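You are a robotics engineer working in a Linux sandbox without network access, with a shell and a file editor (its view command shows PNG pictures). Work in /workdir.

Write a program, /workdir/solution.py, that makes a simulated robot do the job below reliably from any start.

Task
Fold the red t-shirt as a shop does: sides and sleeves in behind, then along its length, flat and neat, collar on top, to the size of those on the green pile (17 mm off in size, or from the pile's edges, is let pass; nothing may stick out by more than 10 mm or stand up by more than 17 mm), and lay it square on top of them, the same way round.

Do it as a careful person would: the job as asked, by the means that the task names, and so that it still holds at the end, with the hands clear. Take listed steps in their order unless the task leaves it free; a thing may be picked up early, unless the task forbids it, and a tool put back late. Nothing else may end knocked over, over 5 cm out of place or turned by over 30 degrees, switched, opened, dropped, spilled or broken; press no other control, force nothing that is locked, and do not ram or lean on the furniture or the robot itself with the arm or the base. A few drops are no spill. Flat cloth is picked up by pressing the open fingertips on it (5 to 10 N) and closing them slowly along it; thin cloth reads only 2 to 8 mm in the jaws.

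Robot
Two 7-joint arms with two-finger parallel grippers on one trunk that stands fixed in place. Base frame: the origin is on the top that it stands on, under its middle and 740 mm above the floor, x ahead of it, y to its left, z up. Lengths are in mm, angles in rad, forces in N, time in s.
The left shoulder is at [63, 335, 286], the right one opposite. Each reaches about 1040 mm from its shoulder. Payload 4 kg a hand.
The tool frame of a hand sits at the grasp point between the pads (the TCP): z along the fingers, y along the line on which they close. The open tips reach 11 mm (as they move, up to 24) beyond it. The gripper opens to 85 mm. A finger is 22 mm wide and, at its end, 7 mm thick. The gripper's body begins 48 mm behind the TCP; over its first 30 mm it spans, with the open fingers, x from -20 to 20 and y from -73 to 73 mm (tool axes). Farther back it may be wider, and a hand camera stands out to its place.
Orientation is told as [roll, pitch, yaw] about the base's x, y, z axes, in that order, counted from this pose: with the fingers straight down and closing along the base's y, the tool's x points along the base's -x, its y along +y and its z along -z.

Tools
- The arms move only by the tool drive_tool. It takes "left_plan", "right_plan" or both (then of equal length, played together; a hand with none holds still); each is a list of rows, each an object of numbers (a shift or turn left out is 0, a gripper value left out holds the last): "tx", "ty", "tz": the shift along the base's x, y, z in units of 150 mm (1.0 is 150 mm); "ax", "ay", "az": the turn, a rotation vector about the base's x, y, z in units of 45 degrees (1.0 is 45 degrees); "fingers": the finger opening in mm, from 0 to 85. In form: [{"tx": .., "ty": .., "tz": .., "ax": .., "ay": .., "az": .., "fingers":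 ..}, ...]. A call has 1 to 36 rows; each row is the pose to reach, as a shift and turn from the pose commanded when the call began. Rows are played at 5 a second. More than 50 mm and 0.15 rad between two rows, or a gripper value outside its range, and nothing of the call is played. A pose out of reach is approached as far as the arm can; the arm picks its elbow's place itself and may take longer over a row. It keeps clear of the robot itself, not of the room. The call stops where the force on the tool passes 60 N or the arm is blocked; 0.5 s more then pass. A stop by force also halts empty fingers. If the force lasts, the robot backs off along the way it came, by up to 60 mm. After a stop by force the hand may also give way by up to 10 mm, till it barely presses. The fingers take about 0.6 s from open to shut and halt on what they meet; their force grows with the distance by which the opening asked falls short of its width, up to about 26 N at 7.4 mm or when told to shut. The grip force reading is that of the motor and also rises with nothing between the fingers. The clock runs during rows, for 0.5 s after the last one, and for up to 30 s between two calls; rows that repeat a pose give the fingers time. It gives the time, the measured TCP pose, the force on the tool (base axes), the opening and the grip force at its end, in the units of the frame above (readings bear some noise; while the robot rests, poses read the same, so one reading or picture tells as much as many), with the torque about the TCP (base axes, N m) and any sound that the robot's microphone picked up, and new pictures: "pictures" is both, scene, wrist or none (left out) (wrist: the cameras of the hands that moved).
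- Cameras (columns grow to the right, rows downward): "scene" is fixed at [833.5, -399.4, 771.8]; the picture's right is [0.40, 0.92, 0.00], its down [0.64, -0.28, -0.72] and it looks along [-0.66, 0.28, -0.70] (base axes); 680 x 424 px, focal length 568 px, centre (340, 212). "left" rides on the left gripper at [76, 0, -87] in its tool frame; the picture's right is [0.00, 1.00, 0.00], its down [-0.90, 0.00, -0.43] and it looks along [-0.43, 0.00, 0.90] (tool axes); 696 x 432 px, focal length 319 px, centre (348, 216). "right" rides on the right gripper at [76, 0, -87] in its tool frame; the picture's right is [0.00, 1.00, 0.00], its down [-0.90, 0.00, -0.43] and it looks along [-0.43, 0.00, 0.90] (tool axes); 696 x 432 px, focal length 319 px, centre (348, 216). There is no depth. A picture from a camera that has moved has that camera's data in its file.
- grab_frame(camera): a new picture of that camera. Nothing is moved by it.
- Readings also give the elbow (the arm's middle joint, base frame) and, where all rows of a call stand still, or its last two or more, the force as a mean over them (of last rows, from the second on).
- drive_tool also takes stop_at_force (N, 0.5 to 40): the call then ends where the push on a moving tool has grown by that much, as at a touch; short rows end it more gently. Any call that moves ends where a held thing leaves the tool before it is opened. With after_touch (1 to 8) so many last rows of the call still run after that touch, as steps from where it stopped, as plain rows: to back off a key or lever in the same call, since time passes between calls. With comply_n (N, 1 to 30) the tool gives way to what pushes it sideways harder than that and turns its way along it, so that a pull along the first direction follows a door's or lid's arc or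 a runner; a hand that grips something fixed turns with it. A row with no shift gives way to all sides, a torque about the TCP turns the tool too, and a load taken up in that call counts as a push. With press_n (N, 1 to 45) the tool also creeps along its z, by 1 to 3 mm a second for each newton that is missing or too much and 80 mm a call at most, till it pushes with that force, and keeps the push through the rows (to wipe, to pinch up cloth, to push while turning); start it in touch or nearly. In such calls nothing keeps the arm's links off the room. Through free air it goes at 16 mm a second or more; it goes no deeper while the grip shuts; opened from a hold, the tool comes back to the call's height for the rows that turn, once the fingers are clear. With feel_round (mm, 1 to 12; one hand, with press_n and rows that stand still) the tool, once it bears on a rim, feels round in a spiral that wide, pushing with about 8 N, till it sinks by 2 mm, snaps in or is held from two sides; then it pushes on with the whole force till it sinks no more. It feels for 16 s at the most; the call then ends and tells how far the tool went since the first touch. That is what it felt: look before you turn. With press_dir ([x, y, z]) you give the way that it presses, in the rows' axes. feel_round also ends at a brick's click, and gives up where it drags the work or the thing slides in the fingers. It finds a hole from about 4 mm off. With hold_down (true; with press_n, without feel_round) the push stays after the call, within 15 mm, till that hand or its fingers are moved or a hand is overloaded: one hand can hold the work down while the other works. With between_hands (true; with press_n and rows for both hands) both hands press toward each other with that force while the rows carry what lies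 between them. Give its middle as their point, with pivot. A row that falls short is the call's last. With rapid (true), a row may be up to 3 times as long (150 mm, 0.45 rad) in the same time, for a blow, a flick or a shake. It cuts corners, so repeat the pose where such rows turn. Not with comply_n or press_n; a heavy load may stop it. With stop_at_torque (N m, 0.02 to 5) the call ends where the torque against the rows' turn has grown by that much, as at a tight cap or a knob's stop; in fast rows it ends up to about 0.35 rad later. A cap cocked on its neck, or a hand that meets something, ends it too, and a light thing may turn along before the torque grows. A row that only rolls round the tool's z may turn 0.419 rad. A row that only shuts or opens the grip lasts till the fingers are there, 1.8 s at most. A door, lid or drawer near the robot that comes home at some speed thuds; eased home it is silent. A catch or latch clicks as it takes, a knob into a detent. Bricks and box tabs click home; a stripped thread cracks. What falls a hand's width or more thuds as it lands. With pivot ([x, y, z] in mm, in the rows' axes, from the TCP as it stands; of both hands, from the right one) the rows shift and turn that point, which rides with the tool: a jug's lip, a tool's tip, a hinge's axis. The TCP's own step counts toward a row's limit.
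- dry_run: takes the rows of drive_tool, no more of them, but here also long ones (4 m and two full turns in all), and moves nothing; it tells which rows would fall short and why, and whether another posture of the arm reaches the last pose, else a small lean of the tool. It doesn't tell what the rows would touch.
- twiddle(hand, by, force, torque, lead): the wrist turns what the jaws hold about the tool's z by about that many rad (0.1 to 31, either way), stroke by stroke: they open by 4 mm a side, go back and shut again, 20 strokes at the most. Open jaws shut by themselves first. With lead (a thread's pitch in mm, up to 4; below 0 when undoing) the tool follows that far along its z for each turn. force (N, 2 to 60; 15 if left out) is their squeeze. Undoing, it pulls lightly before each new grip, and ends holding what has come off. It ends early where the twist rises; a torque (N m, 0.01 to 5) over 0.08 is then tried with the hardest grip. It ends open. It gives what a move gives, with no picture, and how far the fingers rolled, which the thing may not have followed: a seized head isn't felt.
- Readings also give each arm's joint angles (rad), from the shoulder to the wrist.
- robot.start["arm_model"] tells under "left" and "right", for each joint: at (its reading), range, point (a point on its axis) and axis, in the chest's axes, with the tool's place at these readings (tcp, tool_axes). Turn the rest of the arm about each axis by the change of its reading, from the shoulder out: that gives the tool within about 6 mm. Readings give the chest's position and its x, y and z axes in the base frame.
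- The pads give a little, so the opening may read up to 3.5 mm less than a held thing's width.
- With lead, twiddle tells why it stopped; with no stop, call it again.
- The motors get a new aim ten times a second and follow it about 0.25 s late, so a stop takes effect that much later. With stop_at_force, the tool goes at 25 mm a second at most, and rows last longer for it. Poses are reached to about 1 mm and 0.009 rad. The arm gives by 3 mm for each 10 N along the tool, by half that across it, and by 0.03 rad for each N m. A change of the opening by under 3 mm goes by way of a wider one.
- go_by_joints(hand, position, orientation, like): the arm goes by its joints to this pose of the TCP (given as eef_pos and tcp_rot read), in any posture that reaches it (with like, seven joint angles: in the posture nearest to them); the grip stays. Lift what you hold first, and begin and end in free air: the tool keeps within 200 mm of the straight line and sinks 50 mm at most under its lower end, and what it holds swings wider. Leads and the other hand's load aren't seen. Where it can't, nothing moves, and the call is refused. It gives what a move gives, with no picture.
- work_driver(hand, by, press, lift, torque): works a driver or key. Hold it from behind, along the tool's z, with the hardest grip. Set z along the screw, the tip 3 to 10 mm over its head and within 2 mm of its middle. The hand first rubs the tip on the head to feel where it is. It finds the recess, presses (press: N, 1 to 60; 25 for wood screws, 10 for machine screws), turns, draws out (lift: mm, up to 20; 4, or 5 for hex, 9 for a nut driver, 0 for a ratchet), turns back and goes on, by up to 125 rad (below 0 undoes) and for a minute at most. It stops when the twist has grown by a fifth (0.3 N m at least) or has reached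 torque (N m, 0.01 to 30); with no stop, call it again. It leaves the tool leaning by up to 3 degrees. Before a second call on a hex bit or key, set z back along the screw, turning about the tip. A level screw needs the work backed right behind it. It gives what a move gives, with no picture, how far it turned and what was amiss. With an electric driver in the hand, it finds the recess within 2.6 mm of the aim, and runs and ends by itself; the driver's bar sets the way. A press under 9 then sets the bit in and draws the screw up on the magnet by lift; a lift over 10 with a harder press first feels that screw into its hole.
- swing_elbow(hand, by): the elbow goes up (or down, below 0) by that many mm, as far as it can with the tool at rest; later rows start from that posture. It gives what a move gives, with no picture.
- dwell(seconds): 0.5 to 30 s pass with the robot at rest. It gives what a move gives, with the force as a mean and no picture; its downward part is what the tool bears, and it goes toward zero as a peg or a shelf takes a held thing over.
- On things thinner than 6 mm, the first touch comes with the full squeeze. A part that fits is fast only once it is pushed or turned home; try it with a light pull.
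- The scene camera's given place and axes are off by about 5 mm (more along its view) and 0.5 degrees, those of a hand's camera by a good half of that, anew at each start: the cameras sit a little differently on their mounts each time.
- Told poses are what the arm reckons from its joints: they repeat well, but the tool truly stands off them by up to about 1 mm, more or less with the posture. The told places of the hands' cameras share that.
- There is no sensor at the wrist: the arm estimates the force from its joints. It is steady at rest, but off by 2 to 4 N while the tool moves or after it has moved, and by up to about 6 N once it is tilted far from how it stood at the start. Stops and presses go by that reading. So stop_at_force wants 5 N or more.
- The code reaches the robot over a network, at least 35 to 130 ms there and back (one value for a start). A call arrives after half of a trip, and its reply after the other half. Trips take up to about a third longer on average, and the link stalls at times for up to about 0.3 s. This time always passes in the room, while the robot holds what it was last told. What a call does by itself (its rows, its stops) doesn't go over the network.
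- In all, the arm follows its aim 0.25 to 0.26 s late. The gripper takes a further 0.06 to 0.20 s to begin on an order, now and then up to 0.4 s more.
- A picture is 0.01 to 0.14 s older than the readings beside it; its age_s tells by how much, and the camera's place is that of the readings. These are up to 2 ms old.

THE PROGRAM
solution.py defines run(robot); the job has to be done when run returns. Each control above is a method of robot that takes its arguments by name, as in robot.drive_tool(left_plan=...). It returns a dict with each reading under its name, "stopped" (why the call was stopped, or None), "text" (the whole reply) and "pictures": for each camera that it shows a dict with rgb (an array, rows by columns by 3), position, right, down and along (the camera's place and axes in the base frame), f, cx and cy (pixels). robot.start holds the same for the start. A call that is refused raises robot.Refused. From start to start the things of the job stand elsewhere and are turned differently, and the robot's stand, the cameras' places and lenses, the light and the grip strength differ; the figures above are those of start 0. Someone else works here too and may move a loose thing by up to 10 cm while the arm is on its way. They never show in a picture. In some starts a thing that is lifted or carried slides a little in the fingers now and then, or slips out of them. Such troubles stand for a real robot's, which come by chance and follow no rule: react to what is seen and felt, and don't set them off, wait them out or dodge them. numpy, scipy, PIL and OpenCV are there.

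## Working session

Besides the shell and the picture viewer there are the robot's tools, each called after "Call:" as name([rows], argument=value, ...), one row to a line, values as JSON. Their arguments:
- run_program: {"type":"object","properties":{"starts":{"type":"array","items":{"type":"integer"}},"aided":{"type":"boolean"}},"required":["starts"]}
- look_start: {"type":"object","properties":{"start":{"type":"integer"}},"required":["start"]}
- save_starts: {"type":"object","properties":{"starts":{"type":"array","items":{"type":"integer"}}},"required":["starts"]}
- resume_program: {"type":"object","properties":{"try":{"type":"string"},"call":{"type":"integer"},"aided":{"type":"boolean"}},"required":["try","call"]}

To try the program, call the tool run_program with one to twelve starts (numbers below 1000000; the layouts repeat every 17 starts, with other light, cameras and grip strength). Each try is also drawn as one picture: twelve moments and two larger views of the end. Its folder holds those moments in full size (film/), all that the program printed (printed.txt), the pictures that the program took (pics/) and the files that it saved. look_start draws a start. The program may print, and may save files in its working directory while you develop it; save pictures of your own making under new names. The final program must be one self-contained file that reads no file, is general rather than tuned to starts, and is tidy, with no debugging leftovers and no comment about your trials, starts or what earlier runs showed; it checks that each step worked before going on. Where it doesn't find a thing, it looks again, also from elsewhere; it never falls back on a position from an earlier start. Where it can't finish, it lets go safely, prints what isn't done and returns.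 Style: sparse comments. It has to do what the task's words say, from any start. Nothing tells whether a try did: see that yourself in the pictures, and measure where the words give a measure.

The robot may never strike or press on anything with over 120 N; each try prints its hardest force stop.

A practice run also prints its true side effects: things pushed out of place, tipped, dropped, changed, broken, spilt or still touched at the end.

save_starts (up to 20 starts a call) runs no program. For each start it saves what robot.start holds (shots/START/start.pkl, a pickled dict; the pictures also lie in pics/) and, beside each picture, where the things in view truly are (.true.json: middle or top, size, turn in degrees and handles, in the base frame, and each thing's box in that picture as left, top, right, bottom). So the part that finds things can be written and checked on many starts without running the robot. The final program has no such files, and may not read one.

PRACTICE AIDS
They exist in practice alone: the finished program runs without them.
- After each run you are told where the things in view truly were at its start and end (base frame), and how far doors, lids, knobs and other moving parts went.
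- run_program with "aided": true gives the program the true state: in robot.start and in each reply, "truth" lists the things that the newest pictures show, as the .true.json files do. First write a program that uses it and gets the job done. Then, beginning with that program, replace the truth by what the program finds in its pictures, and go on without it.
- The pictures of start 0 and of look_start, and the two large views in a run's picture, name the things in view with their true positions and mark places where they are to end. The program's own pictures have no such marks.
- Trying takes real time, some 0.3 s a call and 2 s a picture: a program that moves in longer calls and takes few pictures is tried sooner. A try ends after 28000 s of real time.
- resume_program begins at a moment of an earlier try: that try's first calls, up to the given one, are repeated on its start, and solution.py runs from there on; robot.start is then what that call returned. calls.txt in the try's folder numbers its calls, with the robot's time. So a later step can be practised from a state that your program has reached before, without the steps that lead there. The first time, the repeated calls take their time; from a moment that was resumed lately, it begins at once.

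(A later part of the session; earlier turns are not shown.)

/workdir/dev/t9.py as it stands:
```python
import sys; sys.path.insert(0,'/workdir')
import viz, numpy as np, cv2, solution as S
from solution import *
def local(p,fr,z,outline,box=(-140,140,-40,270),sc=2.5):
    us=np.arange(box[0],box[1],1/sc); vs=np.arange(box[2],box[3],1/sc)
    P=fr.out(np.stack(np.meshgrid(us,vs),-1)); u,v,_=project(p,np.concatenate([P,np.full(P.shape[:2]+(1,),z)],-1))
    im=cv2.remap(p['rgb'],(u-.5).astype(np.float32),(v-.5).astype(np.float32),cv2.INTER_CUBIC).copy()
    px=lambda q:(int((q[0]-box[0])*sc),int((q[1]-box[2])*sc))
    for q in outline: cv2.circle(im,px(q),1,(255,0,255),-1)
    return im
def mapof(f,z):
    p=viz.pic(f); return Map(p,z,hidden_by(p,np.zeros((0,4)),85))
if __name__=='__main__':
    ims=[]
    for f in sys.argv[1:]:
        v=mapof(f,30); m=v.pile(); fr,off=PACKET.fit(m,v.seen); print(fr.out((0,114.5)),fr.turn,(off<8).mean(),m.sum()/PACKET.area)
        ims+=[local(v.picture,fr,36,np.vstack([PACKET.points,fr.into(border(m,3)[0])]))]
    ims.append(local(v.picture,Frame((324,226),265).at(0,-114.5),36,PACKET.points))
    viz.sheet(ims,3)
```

View /tmp/ma.png

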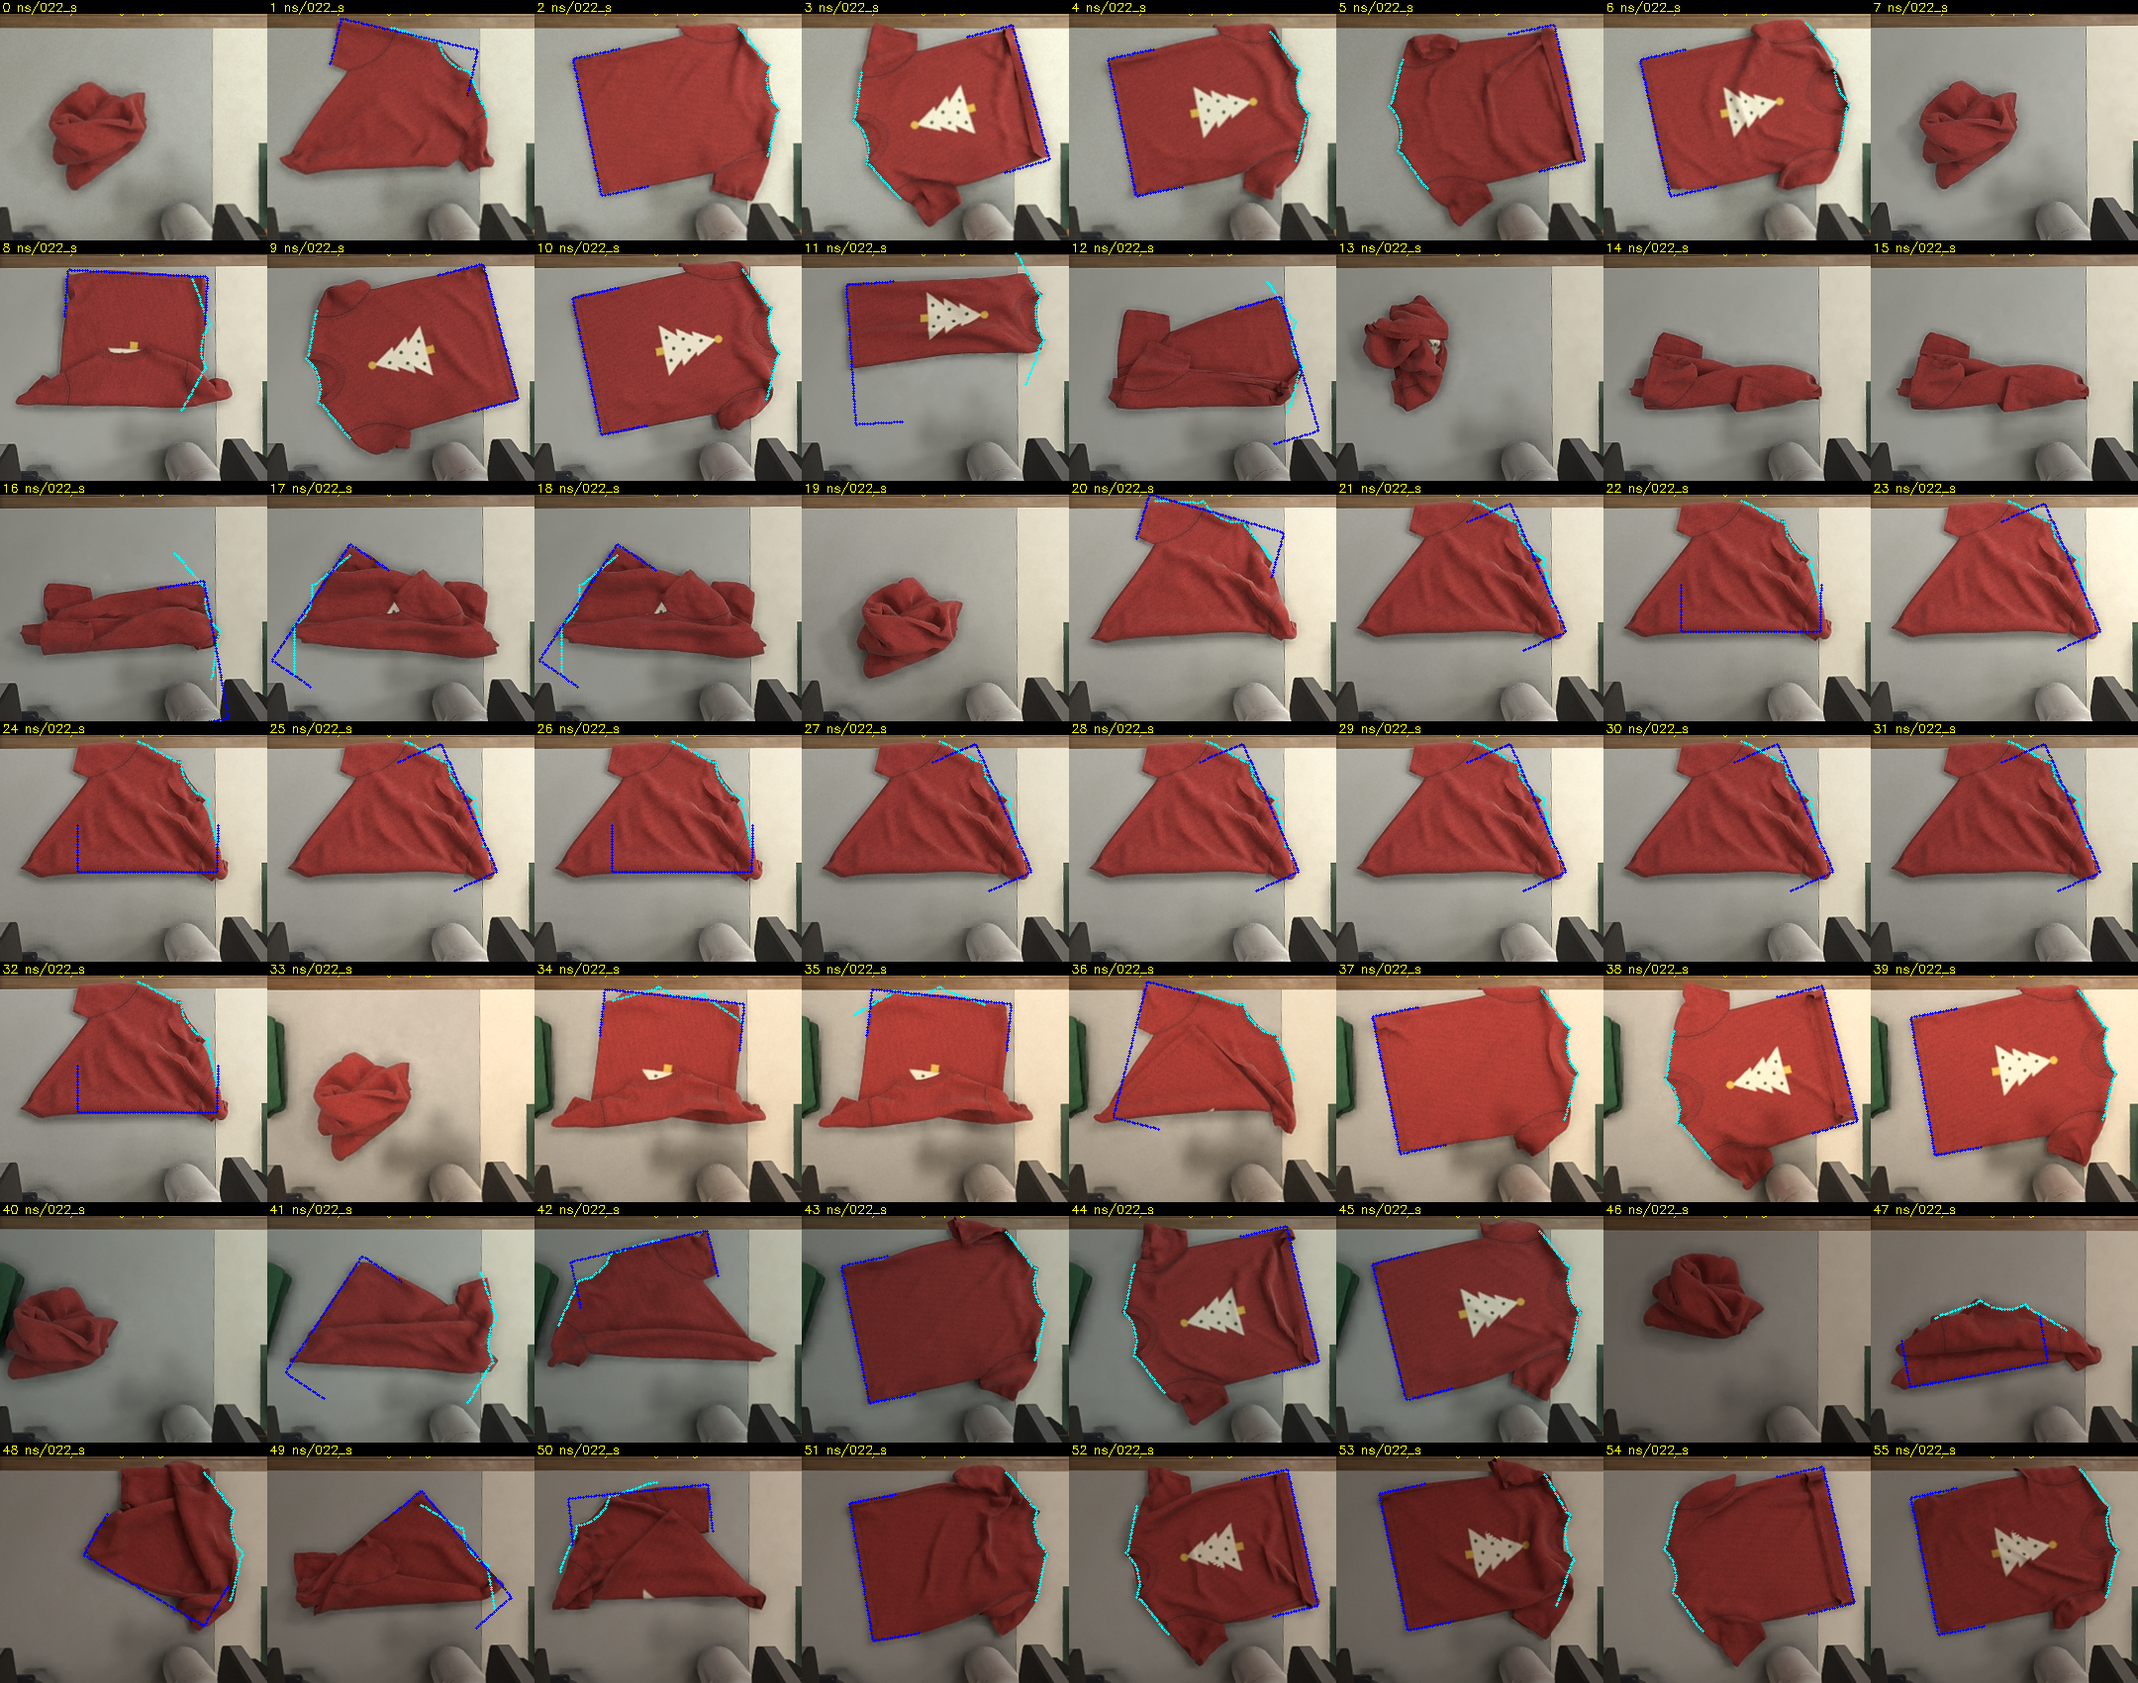

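View /tmp/mb.png

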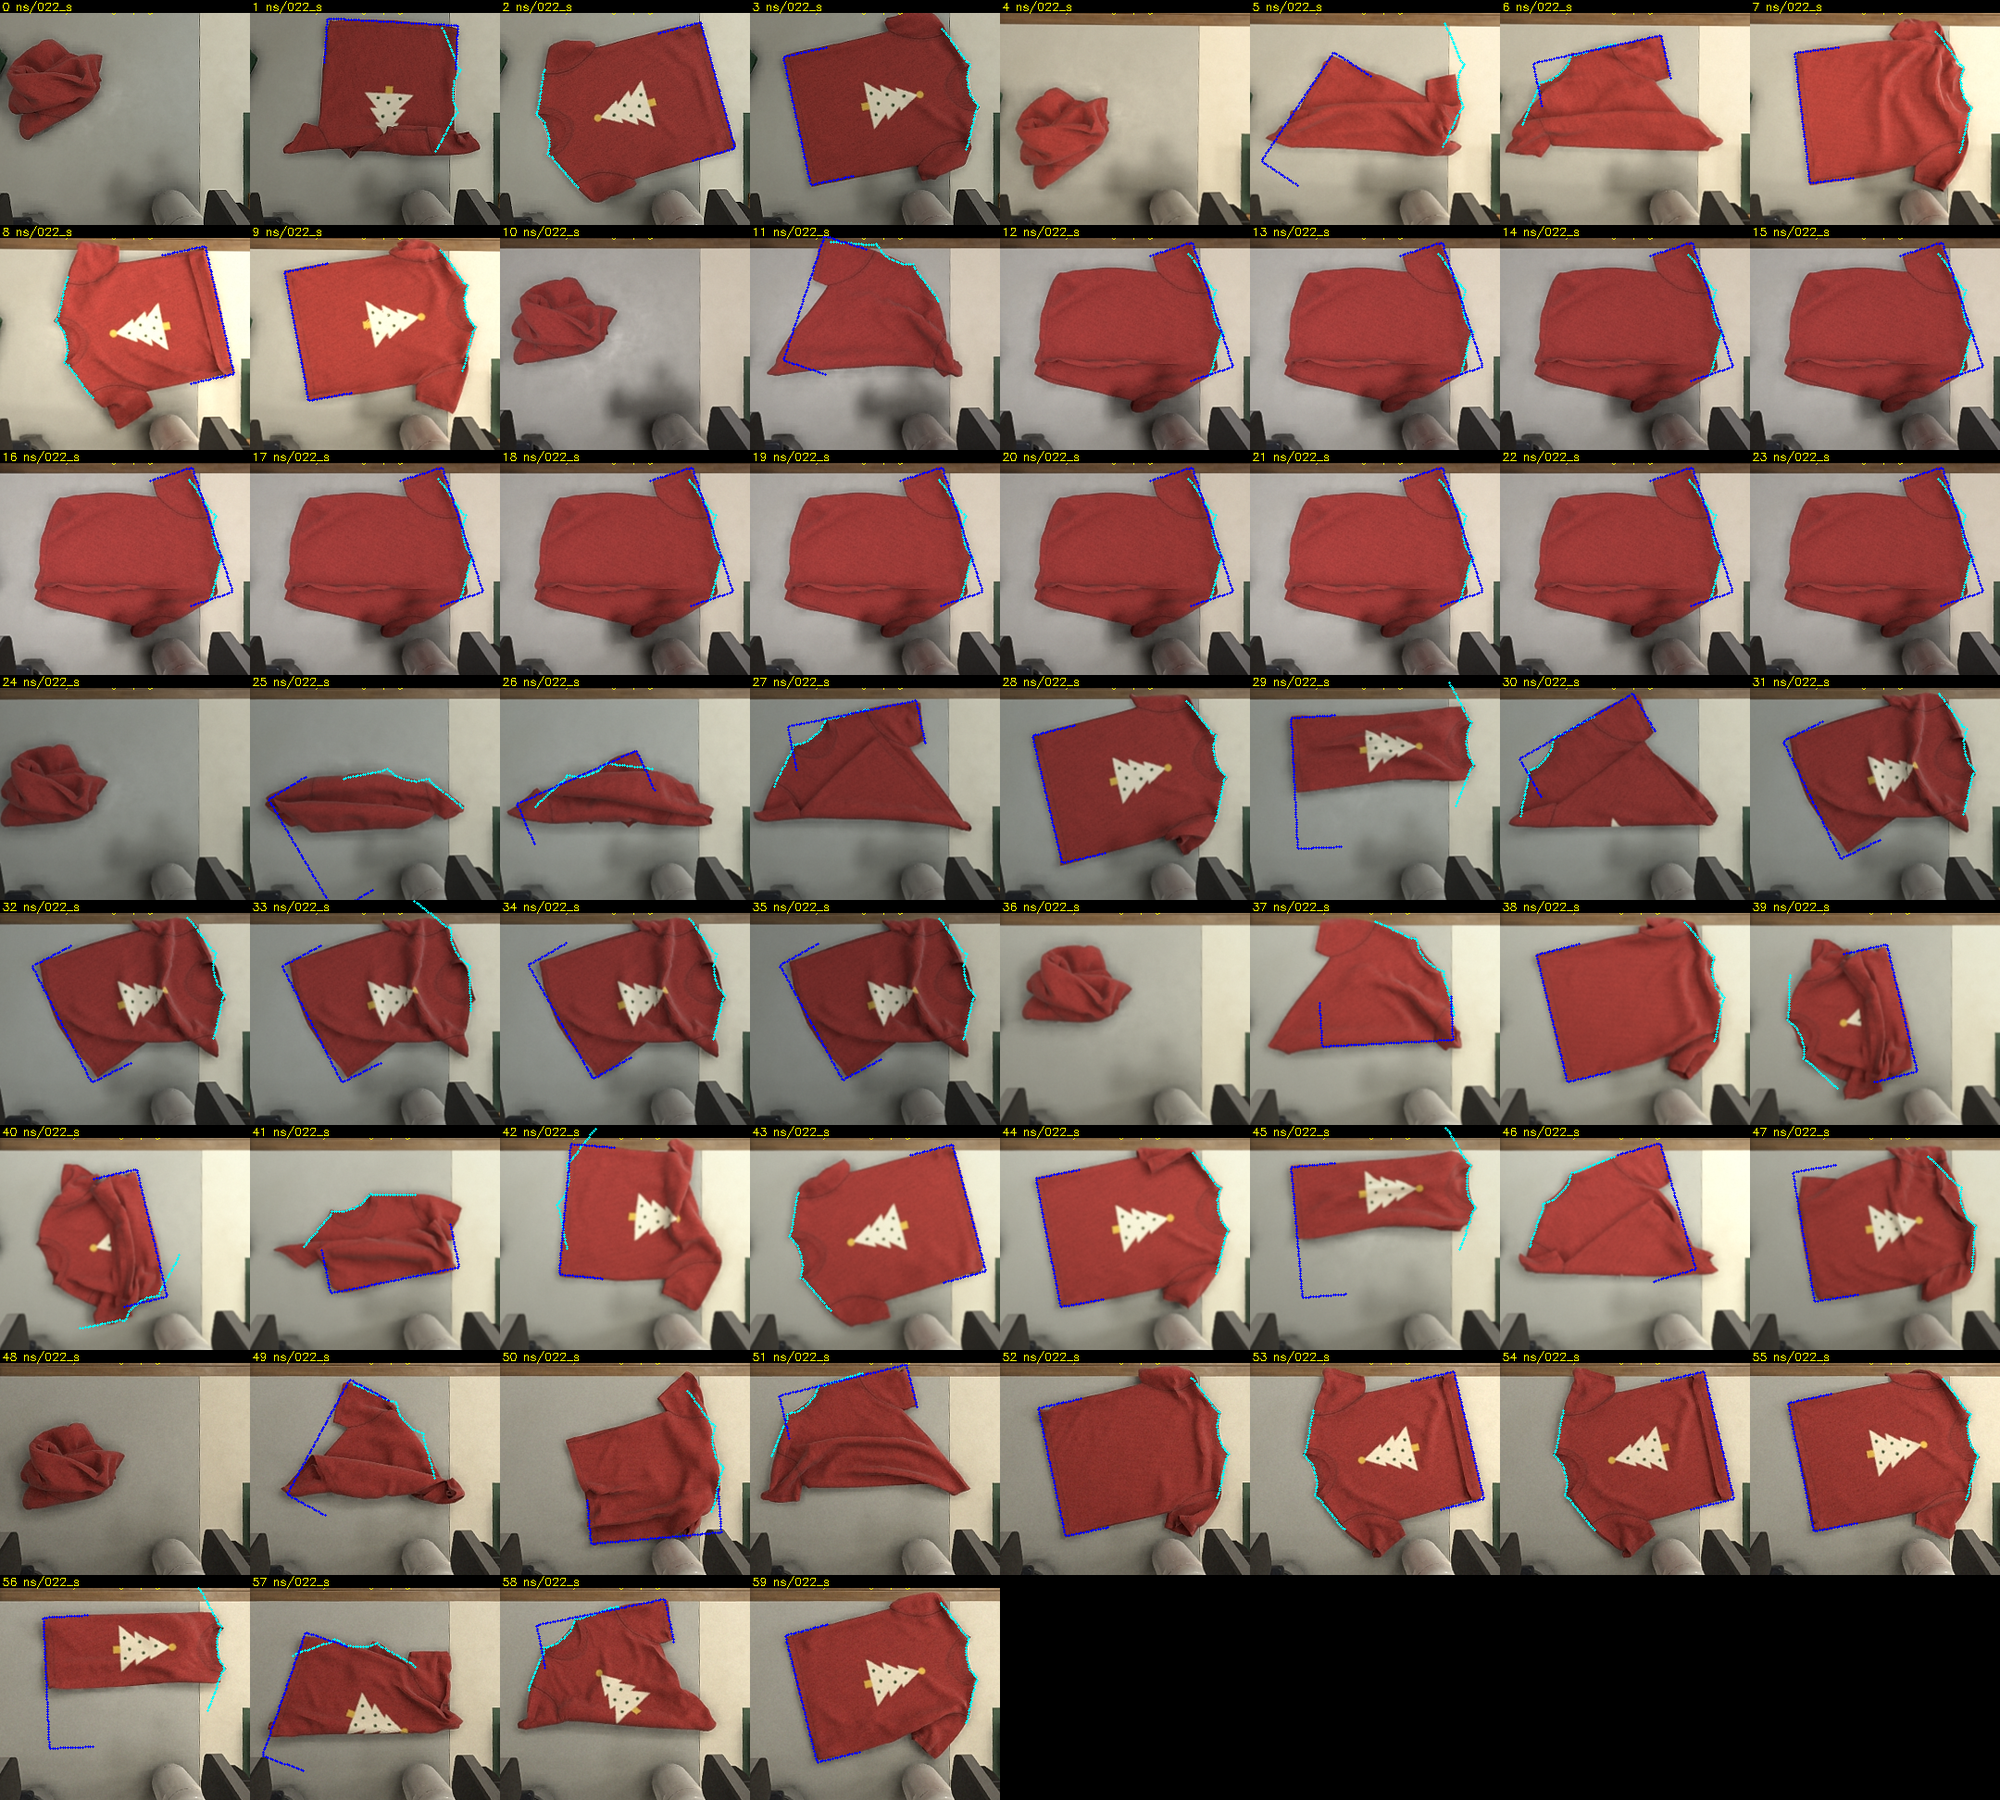

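```bash
cd /workdir/dev; for s in 9 10 11; do echo "--- $s"; grep -E "^(== |area|edge|widths|choices|Trace|.*Error|.*STOPPED|.*!!)" /workdir/runs/022_start$s/log.txt | cut -c1-140 | sed 's/== do /> /' | head -45; done
```

```text
--- 9
> ends
area 0.33 body 0.26 neck 0.60 top 0.00 hem 0.00 up 0 [327.7 -98.1] 106.29109961494152
> ends
area 0.34 body 0.36 neck 0.72 top 0.00 hem 0.00 up 0 [ 270.6 -405. ] 23.22084381327401
> ends
area 0.63 body 0.58 neck 1.00 top 1.00 hem 0.00 up 0 [428.5 -64.3] 128.11216603714232
> shoulders
choices [-28.8  17.1]
area 0.93 body 1.00 neck 1.00 top 1.00 hem 1.00 up 1 [ 366.6 -452.8] 13.781402536482885
> far side
> near side
edge [ 389.1 -457.5] 3.3 bent 5.8 aside 4.5 length 436 neck 1.00 [429.6 429.9 430.1 433.4 435.8]
> stack
edge [ 391.7 -452.6] 3.4 bent 5.8 aside 4.1 length 433 neck 1.00 [427.8 431.3 431.7 430.3 431.9]
widths [[174.7 169.1 163.4 160.3 158.3 157.9 159.8 162.5 165.9 169.5 172.4 178.8 181.7]]
== trouble the strip is not as wide as it should be
area 0.49 body 0.52 neck 1.00 top 0.64 hem 0.56 up 1 [ 491.9 -446.4] 7.264837446063253
> ends
area 0.63 body 0.59 neck 1.00 top 1.00 hem 0.00 up 0 [374.1 -17.6] 143.2442566808961
> shoulders
choices [17.2]
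area 0.77 body 0.42 neck 0.52 top 0.95 hem 0.00 up 1 [ 365.5 -463.8] 12.366234215328056
> shoulders
choices [-1.e+09 -1.e+09]
== trouble out of reach
area 0.77 body 0.42 neck 0.52 top 0.95 hem 0.00 up 1 [ 366.3 -463.9] 12.501472709197758
> shoulders
choices [-1.e+09 -1.e+09]
== trouble out of reach
area 0.77 body 0.42 neck 0.84 top 0.84 hem 0.00 up 1 [ 366.1 -464. ] 12.450407247427007
> ends
== trouble the shirt is no longer where it was seen
area 0.77 body 0.42 neck 0.52 top 0.95 hem 0.00 up 1 [ 365.7 -463.7] 12.402246559852673
> shoulders
choices [-1.e+09 -1.e+09]
== trouble out of reach
area 0.77 body 0.42 neck 0.48 top 0.95 hem 0.00 up 1 [ 366.3 -463.9] 12.523181160049383
> shoulders
choices [-1.e+09 -1.e+09]
== trouble out of reach
== end False ['ends', 'ends', 'ends', 'shoulders', 'far side', 'near side', 'stack', 'trouble', 'ends', 'shoulders', 'shoulders', 'trouble',
--- 10
> ends
area 0.66 body 0.34 neck 0.92 top 1.00 hem 0.00 up 0 [ 458.8 -346.6] 51.964243861177444
> shoulders
choices [-71.2   8.1]
area 0.89 body 0.74 neck 0.80 top 0.96 hem 1.00 up 0 [ 378.9 -465. ] 13.649975517384913
> hem
choices [-34.4  -1.8]
#36 drive t155.3 r516 | l [435, -182, 227] F[-2, -1, -1] w2.8/5 | r [153, -245, 244] F[1, -1, -1] w2.8/3 !! right hand out of reach, approac
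== trouble a move fell short: None
area 0.55 body 0.40 neck 0.76 top 0.00 hem 0.00 up 1 [  7.7 -73.8] 249.46306258719005
> ends
== trouble out of reach
area 0.55 body 0.39 neck 1.00 top 0.00 hem 0.00 up 1 [  7.2 -72.5] 249.25272122978538
> ends
area 0.45 body 0.48 neck 1.00 top 1.00 hem 0.00 up 0 [ 373.8 -159.7] 115.68259611343743
> shoulders
choices [-48.5  14.9]
area 0.77 body 0.70 neck 0.72 top 0.00 hem 1.00 up 1 [ 324.8 -508.9] 355.5670412321843
> hem
choices [-6.5 -6.4]
area 0.95 body 0.99 neck 1.00 top 1.00 hem 1.00 up 1 [246.4 -25.6] 195.31236098462304
> shoulders
choices [15.1]
area 0.94 body 1.00 neck 1.00 top 1.00 hem 1.00 up 1 [ 361.8 -459.9] 11.112254613133713
> far side
> near side
edge [ 394.9 -454.9] 3.8 bent 2.7 aside 8.2 length 433 neck 1.00 [429.9 429.1 428.8 429.8 431. ]
> stack
edge [ 407.1 -454.1] 5.0 bent 3.9 aside 5.3 length 432 neck 1.00 [430.1 429.9 428.4 430.7 431.6]
widths [[188.5 180.7 170.9 166.1 162.2 158.7 159.2 162.8 165.5 169.  171.4 175.1 176.7]]
== trouble the strip is not as wide as it should be
area 0.50 body 0.53 neck 1.00 top 0.65 hem 0.55 up 1 [ 506.  -446.3] 8.410499063179282
> ends
area 0.64 body 0.41 neck 0.92 top 1.00 hem 0.00 up 0 [410.9 -56.7] 136.68370507247297
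> shoulders
choices [7.6]
area 0.84 body 0.46 neck 0.92 top 0.80 hem 0.72 up 1 [ 375.4 -472.8] 12.088207155802856
> ends
== end False ['ends', 'shoulders', 'hem', 'trouble', 'ends', 'trouble', 'ends', 'shoulders', 'hem', 'shoulders', 'far side', 'near side', 's
--- 11
> ends
area 0.43 body 0.20 neck 0.68 top 0.93 hem 0.00 up 0 [ 363.4 -388.7] 40.570160288374574
> shoulders
choices [-28.6  23.6]
area 0.67 body 0.49 neck 0.72 top 0.84 hem 0.00 up 0 [ 308.9 -539.7] 15.757031686498586
> ends
area 0.65 body 0.54 neck 1.00 top 1.00 hem 0.00 up 0 [441.1 -48.4] 132.20544780919542
> shoulders
choices [-20.8  11.9]
area 0.94 body 0.92 neck 1.00 top 1.00 hem 1.00 up 0 [ 363.6 -463.5] 12.793724801354765
> hem
choices [-36.3  -0.8]
area 0.90 body 0.65 neck 1.00 top 1.00 hem 1.00 up 1 [259.5 -61.5] 194.5448802047468
> shoulders
choices [15.3]
== trouble no way for the left arm: it found no way there; nothing moved
area 0.90 body 0.65 neck 1.00 top 1.00 hem 1.00 up 1 [259.5 -61.6] 194.5625352217155
> shoulders
choices [11.9]
area 0.94 body 0.92 neck 1.00 top 1.00 hem 1.00 up 1 [ 365.3 -464.5] 11.495457721312658
> far side
> near side
edge [ 388.3 -455.9] 2.4 bent 2.0 aside -0.1 length 430 neck 1.00 [426.1 425.7 426.1 427.1 430.4]
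> stack
edge [ 384.8 -456.1] 1.6 bent 1.3 aside 2.3 length 432 neck 1.00 [427.2 429.3 426.4 429.1 431.5]
widths [[168.4 166.1 165.1 166.3 167.  169.7 172.  173.1 174.  174.3 174.4 173.3 169.1]]
== trouble the strip is not as wide as it should be
area 0.50 body 0.45 neck 1.00 top 0.00 hem 0.00 up 1 [302.6 -11.9] 181.54977002594876
> ends
area 0.52 body 0.53 neck 1.00 top 0.00 hem 0.81 up 0 [ 119.4 -406.3] 338.7774581751345
> ends
area 0.59 body 0.46 neck 1.00 top 1.00 hem 0.00 up 0 [424.8 -61. ] 129.6220407474422
> shoulders
choices [-11.1  14.2]
area 0.91 body 0.91 neck 1.00 top 1.00 hem 1.00 up 1 [ 371.5 -460.9] 14.463062814090117
> far side
== end False ['ends', 'shoulders', 'ends', 'shoulders', 'hem', 'shoulders', 'trouble', 'shoulders', 'far side', 'near side', 'stack', 'troub
```

```bash
cd /workdir/runs; for s in 6 9 10; do echo "--- $s"; awk '/== do far side/{f=1} f{print} /== do stack/{if(f) exit}' 022_start$s/log.txt | grep -v "^approach\|go_by\|      T" | cut -c1-170 | head -30; done; tail -3 029_start6/log.txt | cut -c1-600; grep "      T" 029_start6/log.txt | tail -1; ls 029_start6
```

```text
--- 6
== do far side
#45 drive t196.3 r670 | l [359, -28, 79] F[-1, 1, 1] w40.3/0 | r [438, -405, 78] F[-1, 0, 0] w40.3/0 pics:right,left
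drift {'left': array([0., 0.]), 'right': array([ 2., -2.])}
#46 drive t200.8 r693 | l [361, -28, 27] F[1, 1, 3] w3.6/38 | r [441, -407, 27] F[1, 0, 3] w3.6/38
#47 drive t204.6 r715 | l [171, -42, 389] F[0, 0, 0] w3.6/37 | r [226, -429, 389] F[0, 1, 0] w3.6/38
#48 drive t208.6 r744 | l [452, -26, 35] F[-2, 1, 2] w3.3/38 | r [472, -417, 35] F[-1, 0, -1] w3.6/38
#49 drive t211.0 r756 | l [464, -25, 152] F[0, 1, -1] w85.1/0 | r [485, -416, 153] F[-1, -2, -1] w85.1/0
#52 drive t218.1 r763 | r [282, -225, 403] F[0, 0, -2] w85.1/0 pics:right
== do near side
edge [ 394.7 -455.9] 3.2 bent 2.1 aside -2.2 length 445 neck 1.00 [438.8 438.5 439.2 441.1 443.7]
sides [-162.8 -163.2 -163.5 -162.8 -162.7 -162.4 -161.7]
#55 drive t228.0 r771 | l [282, -37, 79] F[-1, 0, 2] w40.3/0 | r [306, -431, 78] F[0, -1, -1] w40.3/0 pics:right,left
drift {'left': array([0., 2.]), 'right': array([ 0., -3.])}
#56 drive t231.3 r788 | l [302, -34, 27] F[-2, 1, 3] w4.0/13 | r [325, -433, 27] F[0, 0, 3] w4.0/9
#57 drive t234.3 r806 | l [442, -24, 196] F[0, 1, 1] w4.0/13 | r [465, -424, 196] F[-1, 0, -2] w4.0/9
#58 drive t236.9 r828 | l [290, -34, 36] F[2, 0, 0] w3.6/13 | r [319, -436, 38] F[-1, -1, -1] w4.0/8
#59 drive t239.3 r844 | l [275, -34, 152] F[-1, 0, 0] w85.1/0 | r [314, -444, 154] F[-2, 0, -1] w85.1/0
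#62 drive t249.7 r854 | r [282, -225, 402] F[-2, 1, -3] w85.1/0 pics:right
== do stack
--- 9
== do far side
#62 drive t300.6 r1163 | l [352, -26, 79] F[1, -2, 0] w40.0/0 | r [444, -395, 80] F[-3, 0, 0] w39.6/0 pics:right,left
drift {'left': array([0., 3.]), 'right': array([-1., -5.])}
#63 drive t310.4 r1218 | l [352, -24, 28] F[1, -2, 4] w3.6/14 | r [443, -400, 27] F[0, 1, 2] w4.0/11
#64 drive t314.2 r1238 | l [172, -47, 389] F[1, -1, 0] w3.6/13 | r [226, -429, 388] F[-1, 0, 0] w4.0/10
#65 drive t318.1 r1260 | l [452, -31, 35] F[-1, -1, 1] w3.6/14 | r [471, -417, 35] F[-2, -1, 1] w4.0/10
#66 drive t320.7 r1267 | l [465, -31, 153] F[1, -2, 0] w85.1/0 | r [485, -416, 153] F[-2, -1, -1] w85.1/0
#69 drive t327.8 r1272 | r [282, -225, 402] F[-1, 0, 0] w85.1/0 pics:right
== do near side
edge [ 389.1 -457.5] 3.3 bent 5.8 aside 4.5 length 436 neck 1.00 [429.6 429.9 430.1 433.4 435.8]
sides [-160.  -160.5 -161.  -162.1 -162.9 -163.1 -163.6]
#72 drive t337.8 r1280 | l [277, -48, 78] F[0, -1, 1] w40.0/0 | r [300, -432, 79] F[-2, 0, 0] w40.9/0 pics:right,left
drift {'left': array([0., 3.]), 'right': array([ 1., -8.])}
#73 drive t341.2 r1295 | l [296, -46, 28] F[0, -1, 4] w4.3/12 | r [320, -438, 27] F[-1, 0, 4] w3.6/15
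#74 drive t344.2 r1310 | l [437, -36, 196] F[0, -1, 0] w4.3/13 | r [459, -422, 195] F[-1, 0, 1] w3.6/15
#75 drive t346.8 r1326 | l [285, -45, 36] F[2, -2, 1] w4.0/12 | r [314, -435, 37] F[1, 0, -1] w3.2/15
#76 drive t349.5 r1336 | l [270, -45, 153] F[0, -2, -1] w85.1/0 | r [310, -441, 153] F[-2, 1, -1] w84.8/0
#79 drive t359.6 r1343 | r [282, -225, 402] F[-2, 0, -1] w84.8/0 pics:right
== do stack
--- 10
== do far side
#93 drive t401.4 r1265 | l [368, -33, 79] F[0, -1, -1] w40.0/0 | r [439, -408, 79] F[-2, 0, 0] w40.5/0 pics:right,left
drift {'left': array([0., 8.]), 'right': array([ 2., -2.])}
#94 drive t405.9 r1285 | l [368, -26, 27] F[0, -3, 1] w3.5/24 | r [442, -410, 27] F[-3, -1, 2] w4.0/25
#95 drive t409.7 r1303 | l [172, -45, 389] F[0, -1, -3] w3.5/25 | r [225, -429, 389] F[0, -2, -1] w4.0/25
#96 drive t413.5 r1323 | l [451, -30, 35] F[-1, -2, -1] w3.5/25 | r [471, -417, 35] F[-1, 2, 0] w4.0/25
#97 drive t416.8 r1333 | l [465, -30, 152] F[1, -2, -2] w85.2/0 | r [485, -416, 152] F[0, -1, 1] w85.2/0
#100 drive t423.8 r1338 | r [282, -225, 403] F[-1, -1, 0] w85.2/0 pics:right
== do near side
edge [ 394.9 -454.9] 3.8 bent 2.7 aside 8.2 length 433 neck 1.00 [429.9 429.1 428.8 429.8 431. ]
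sides [-154.  -155.2 -155.5 -155.3 -155.3 -155.2 -152.8]
#103 drive t434.3 r1347 | l [279, -46, 79] F[0, 0, -2] w40.8/0 | r [305, -425, 79] F[-2, 0, 0] w40.5/0 pics:right,left
drift {'left': array([-2.,  9.]), 'right': array([ 0., -3.])}
#104 drive t437.1 r1358 | l [297, -37, 27] F[-3, -2, 1] w4.5/7 | r [323, -427, 27] F[0, 0, 2] w4.0/7
#105 drive t440.1 r1374 | l [440, -32, 196] F[0, -2, -1] w4.5/7 | r [464, -415, 196] F[-1, 0, -2] w4.0/7
#106 drive t442.7 r1390 | l [288, -43, 36] F[2, -2, 0] w4.5/7 | r [319, -429, 37] F[-1, 0, 1] w4.0/6
#107 drive t445.2 r1398 | l [273, -43, 153] F[0, 0, -1] w85.2/0 | r [315, -435, 153] F[-3, -2, 0] w84.8/0
#110 drive t455.3 r1405 | r [282, -225, 402] F[-2, -1, -1] w84.8/0 pics:right
== do stack
#59 drive t395.9 r136 | l [296, 294, 180] F[0, 0, 2] w85.1/0 | r [254, 224, 176] F[-2, 0, -2] w85.1/0
real [ 0.14  0.41 -0.06] model [ 0.15  0.41 -0.05] [227.0, 312.0, 672.1] [225. 311. 672.]
#60 drive t397.5 r138 | l [326, 254, 180] F[0, 1, 0] w85.1/0 | r [314, 24, 176] F[-2, 0, -2] w85.1/0
      T [[400, -21, 2], [335, -17, 2], [437, -355, 7], [353, -358, 1]] neck [393.0, -442.0, 2.0] top 27.0 open 0.52 {}
calls.txt
film
film.png
joints.jsonl
log.txt
pics
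printed.txt
solution.py
```

```bash
cd /workdir/dev; cat t7.py | head -60; cat hmap.py; cat t12.py
```

```text
from mock import *
import solution as S, diag
from solution import *
from piles import PILES
np.set_printoptions(precision=0,suppress=True,linewidth=200)
class Stop(Exception): pass
class G(S.Job):
    var={}
    def approach(self,o,*a):
        c=self.plan(o)[0]; print('  clear %.0f'%c)
        if c<5: diag.why(self,{h:v[:3] for h,v in o.items()},S)
        raise Stop
g=G(Mock(9))
class Sh(Shirt):
    def __init__(s,poly,up=True):
        s.mask=filled(poly); s.border=border(s.mask,2)[0]; s.face_up=up
        s.view=type('V',(),dict(seen=np.ones(SHAPE,bool)))
def T(f,*a):
    print(f.__name__)
    try: f(*a)
    except Stop: pass
for up in (0,1):
    T(g.by_shoulders,Sh(TURNED.out(SHIRT.points),up),TURNED); T(g.by_hem,Sh(FLAT.out(SHIRT.points),up),FLAT)
T(g.fold_far_side,Sh(FLAT.out(SHIRT.points)),FLAT)
o=SHIRT.points.copy(); o[:,0]=np.minimum(o[:,0],88); T(g.fold_near_side,Sh(STRIP.out(o)))
for s,c,yaw,_ in PILES:
    g.pile=Frame(c,yaw+180).at(0,-114.5); print(s,c,yaw,end=' ')
    g.best_of((g.hanging(STRIP.at(0,FOLD), side, ahead) for side in (0, 8, 16, 24, 32) for ahead in (20, 28)), 5)
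import sys,glob,re; sys.path.insert(0,'/workdir')
import viz, numpy as np, cv2, solution as S
from solution import *
np.set_printoptions(precision=0,suppress=True,linewidth=200)
def sweep(files,fr,zs,box=(-130,130,-30,260),win=4.5):
    ps=[viz.pic(f) for f in files]
    P=fr.out(np.stack(np.meshgrid(np.arange(box[0],box[1],.8),np.arange(box[2],box[3],.8)),-1))
    gs=[]
    for p in ps:
        g=np.log(p['rgb'].astype('f').sum(2)+20); d=cv2.GaussianBlur(g,(0,0),.8)-cv2.GaussianBlur(g,(0,0),4)
        d=d/np.sqrt(cv2.GaussianBlur(d*d,(0,0),5)+1e-5)
        hid=hidden_by(p,np.zeros((0,4)),85); gs.append((d*(1-hid),(1-hid).astype('f')))
    sc=[]
    for z in zs:
        A=[];W=[]
        for p,(g,ok) in zip(ps,gs):
            u,v,_=project(p,np.concatenate([P,np.full(P.shape[:2]+(1,),z)],-1)); u=(u-.5).astype('f'); v=(v-.5).astype('f')
            A.append(cv2.remap(g,u,v,cv2.INTER_LINEAR)); W.append(cv2.remap(ok,u,v,cv2.INTER_LINEAR))
        A=np.array(A);W=np.array(W)
        num=A.sum(0)**2-(A*A).sum(0); den=W.sum(0)**2-(W*W).sum(0)
        sc.append(cv2.GaussianBlur(num,(0,0),win/.8)/(cv2.GaussianBlur(den,(0,0),win/.8)+.1))
    sc=np.array(sc); H=zs[sc.argmax(0)]; conf=sc.max(0)
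    H=cv2.medianBlur(H.astype('f'),5)
    red=np.ones(H.shape,bool); cols=[]
    for p in ps:
        u,v,_=project(p,np.concatenate([P,H[...,None]],-1)); u=(u-.5).astype('f'); v=(v-.5).astype('f')
        c=cv2.remap(p['rgb'],u,v,cv2.INTER_LINEAR).astype('f'); hid=cv2.remap(1-hidden_by(p,np.zeros((0,4)),85),u,v,cv2.INTER_NEAREST)==0
        red&=hid|(c[...,0]>1.5*c[...,1])&(c[...,1]-c[...,2]<.25*(c[...,0]-c[...,2])); cols.append(c)
    return H,conf,np.median(cols,0),red
def scans(d):
    log=open(d+'/log.txt').read(); fs=sorted(glob.glob(d+'/pics/*t.png'))
    fs=[(f,viz.load(f)['position']) for f in fs]; out=[]
    for k in range(len(fs)-3):
        p=np.array([x[1] for x in fs[k:k+4]])
        if np.abs(np.diff(p[:,:2],axis=0)-np.diff([(55, 0), (0, -60), (-40, -20), (20, 40)],axis=0)).max()<25 and np.ptp(p[:,2])<20: out.append([x[0] for x in fs[k:k+4]])
    return log,out
if __name__=='__main__':
    ims=[]
    for d in sys.argv[2:]:
        log,ss=scans(d)
        for s,part in zip(ss,np.cumsum([len(x)+7 for x in log.split('== scan')])):
            m=re.findall(r'pile \[(.*?)\] (\S+)',log[:part])[-1]; pile=Frame(np.array(m[0].split(),float),float(m[1])).at(0,-114.5)
            z0=42 if pile.origin[1]>-50 else 0
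            H,conf,rgb,red=sweep(s,pile,z0+np.arange(-4,53,1.)); H=H-z0
            m=largest(opened(red,3)); pts=np.argwhere(m)[:,::-1]; m=cv2.fillPoly(np.zeros(m.shape,np.uint8),[cv2.convexHull(pts.astype(np.int32))],1)>0
            inner=~grown(~m,8); h=H[inner]; e=pts*.8+(-130,-30)
            print(d[-11:],'z pct 10/50/90/99.5',np.percentile(h,(10,50,90,99.5)),'conf %.2f'%np.median(conf[inner]),'u',e[:,0].min().round(),e[:,0].max().round(),'v',e[:,1].min().round(),e[:,1].max().round())
            col=cv2.applyColorMap(np.clip((H-5)*255/40,0,255).astype(np.uint8),cv2.COLORMAP_JET)[...,::-1]*m[...,None]
            pair=[np.clip(rgb*1.2,0,255).astype(np.uint8),col.astype(np.uint8)]
            for im in pair:
                im=im[:,::-1].copy(); cv2.rectangle(im,(int(35.5/.8),int(30/.8)),(int(224.5/.8),int(259/.8)),(0,255,0),1); cv2.putText(im,d[-11:],(2,12),0,.4,(255,255,0),1)
                ims.append(cv2.resize(im,None,fx=.75,fy=.75,interpolation=cv2.INTER_AREA))
    viz.sheet(ims,int(sys.argv[1]))
import sys,glob,re; sys.path.insert(0,'/workdir')
import viz, numpy as np, cv2, solution as S
from solution import *
from t9 import mapof
np.set_printoptions(precision=0,suppress=True,linewidth=200)
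ims=[]
for d in sys.argv[1:]:
    log=open(d+'/log.txt').read()
    m=re.findall(r'pile \[(.*?)\] (\S+)',log)[-1]; c=np.array(m[0].split(),float); pile=Frame(c,float(m[1])).at(0,-114.5)
    f=sorted(glob.glob(d+'/pics/*left.png'))[-1]
    v=mapof(f,60); mask=with_print(v.shirt()); loc=pile.into(border(mask,2)[0])
    vs=np.arange(25,220,30)
    e=np.array([[loc[abs(loc[:,1]-x)<4,0].min(),loc[abs(loc[:,1]-x)<4,0].max()] for x in vs])
    print(d[-10:],'lo',e[:,0],'hi',e[:,1],'w',np.diff(e).T[0],'v',np.array([loc[:,1].min(),loc[:,1].max()]))
    print('    strip',np.array(re.findall(r'widths \[\[(.*?)\]\]',log)[-1].split(),float))
    g=np.stack(np.meshgrid(np.arange(-130,130,.8),np.arange(-30,260,.8)),-1)
    p=pile.out(g)-ORIGIN; im=cv2.remap(v.rgb,p[...,1].astype('f'),p[...,0].astype('f'),cv2.INTER_CUBIC)[:,::-1]
    im=np.clip(im*1.25,0,255).astype(np.uint8).copy()
    cv2.rectangle(im,(int(35.5/.8),int(30/.8)),(int(224.5/.8),int(259/.8)),(0,255,0),1); cv2.putText(im,d[-10:],(2,12),0,.4,(255,255,0),1); ims.append(im)
viz.sheet(ims,min(len(ims),4 if len(ims)!=6 else 3))
```

```bash
cd /workdir/runs; tail -2 024_start6/solution.py | cut -c1-400; tail -1 023_start6/solution.py | cut -c1-400;  for s in 0 3 4 5 6 7; do echo -n "$s: "; awk '/== do near side/{f=1} f{print}' 022_start$s/log.txt | grep "^#.*drive" | grep -o "w[0-9]\.[0-9]/[0-9]*" | tr '\n' ' '; echo; done; grep -h -A12 "== do hem" 022_start{3,4}/log.txt | grep "^#.*drive" | cut -c1-150
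```

```text
    from wrap import wrapped
    wrapped(_run, robot, {'all':dict(steps=['near side'],n=2,crease=[60,120,180,240,300,360,400],pat=[(-75,60),(75,60),(-75,100),(75,100),(-75,140),(75,140),(-70,190),(70,190)])})
    wrapped(_run, robot, {'all':dict(steps=['near side'],n=2,pat=[(-45,65),(45,65),(0,90),(-45,110),(45,110)])})
0: w3.5/6 w4.3/4 w3.5/6 w4.1/4 w3.5/6 w4.1/4 w6.4/10 w6.1/15 w4.9/26 w4.9/26 w4.9/26 w4.9/25 w4.9/26 w4.9/26 
3: w4.0/30 w4.0/11 w3.6/31 w4.0/11 w3.6/31 w4.0/11 w6.3/22 w6.7/14 w5.7/20 w6.3/13 w5.7/20 w6.3/13 w5.7/20 w6.3/13 
4: w4.3/10 w4.0/9 w4.3/10 w4.0/9 w4.0/10 w4.0/9 w6.5/22 w5.2/30 w6.0/20 w4.8/30 w5.5/19 w4.8/30 w5.5/19 w4.8/30 
5: w4.4/10 w3.6/11 w4.0/9 w3.6/11 w4.0/8 w3.6/11 w3.6/33 w7.2/19 w3.6/33 w6.1/16 w3.6/33 w6.1/16 w3.6/33 w6.1/17 
6: w4.0/13 w4.0/9 w4.0/13 w4.0/9 w3.6/13 w4.0/8 w5.9/28 w5.0/38 w5.6/26 w5.0/38 w5.6/25 w5.0/38 w5.6/25 w5.0/38 
7: w4.0/8 w4.0/8 w4.0/8 w4.0/8 w4.0/8 w4.0/7 w6.4/17 w4.8/34 w5.2/34 w4.4/34 w4.8/34 w4.4/34 w4.8/33 w4.4/35 
#55 drive t256.9 r888 | l [427, -19, 79] F[0, -1, 1] w40.3/0 | r [148, -77, 79] F[-1, 0, 1] w39.7/0 pics:right,left
#56 drive t266.0 r945 | l [428, -21, 26] F[-3, -2, 3] w2.3/31 | r [148, -73, 27] F[3, -2, 5] w3.1/13
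#57 drive t271.5 r976 | l [368, 58, 484] F[-4, -2, 2] w2.3/31 | r [92, -21, 482] F[3, -1, 0] w3.1/13
#58 drive t278.6 r1013 | l [482, -377, 33] F[-3, -1, 2] w2.3/31 | r [212, -470, 35] F[3, 0, 2] w3.1/13
#48 drive t215.6 r797 | l [404, -28, 79] F[0, 1, 1] w39.6/0 | r [123, -83, 79] F[1, 0, 1] w40.0/0 pics:right,left
#49 drive t224.5 r854 | l [405, -21, 27] F[-1, 0, 0] w3.1/4 | r [120, -78, 27] F[2, 3, 8] w2.9/6
#50 drive t230.1 r886 | l [369, 58, 483] F[-2, 1, 0] w3.1/4 | r [91, -21, 483] F[4, 0, 2] w2.9/6
#51 drive t238.5 r936 | l [486, -377, 35] F[-2, 1, 0] w3.1/4 | r [211, -470, 34] F[2, 0, 3] w2.9/6
```

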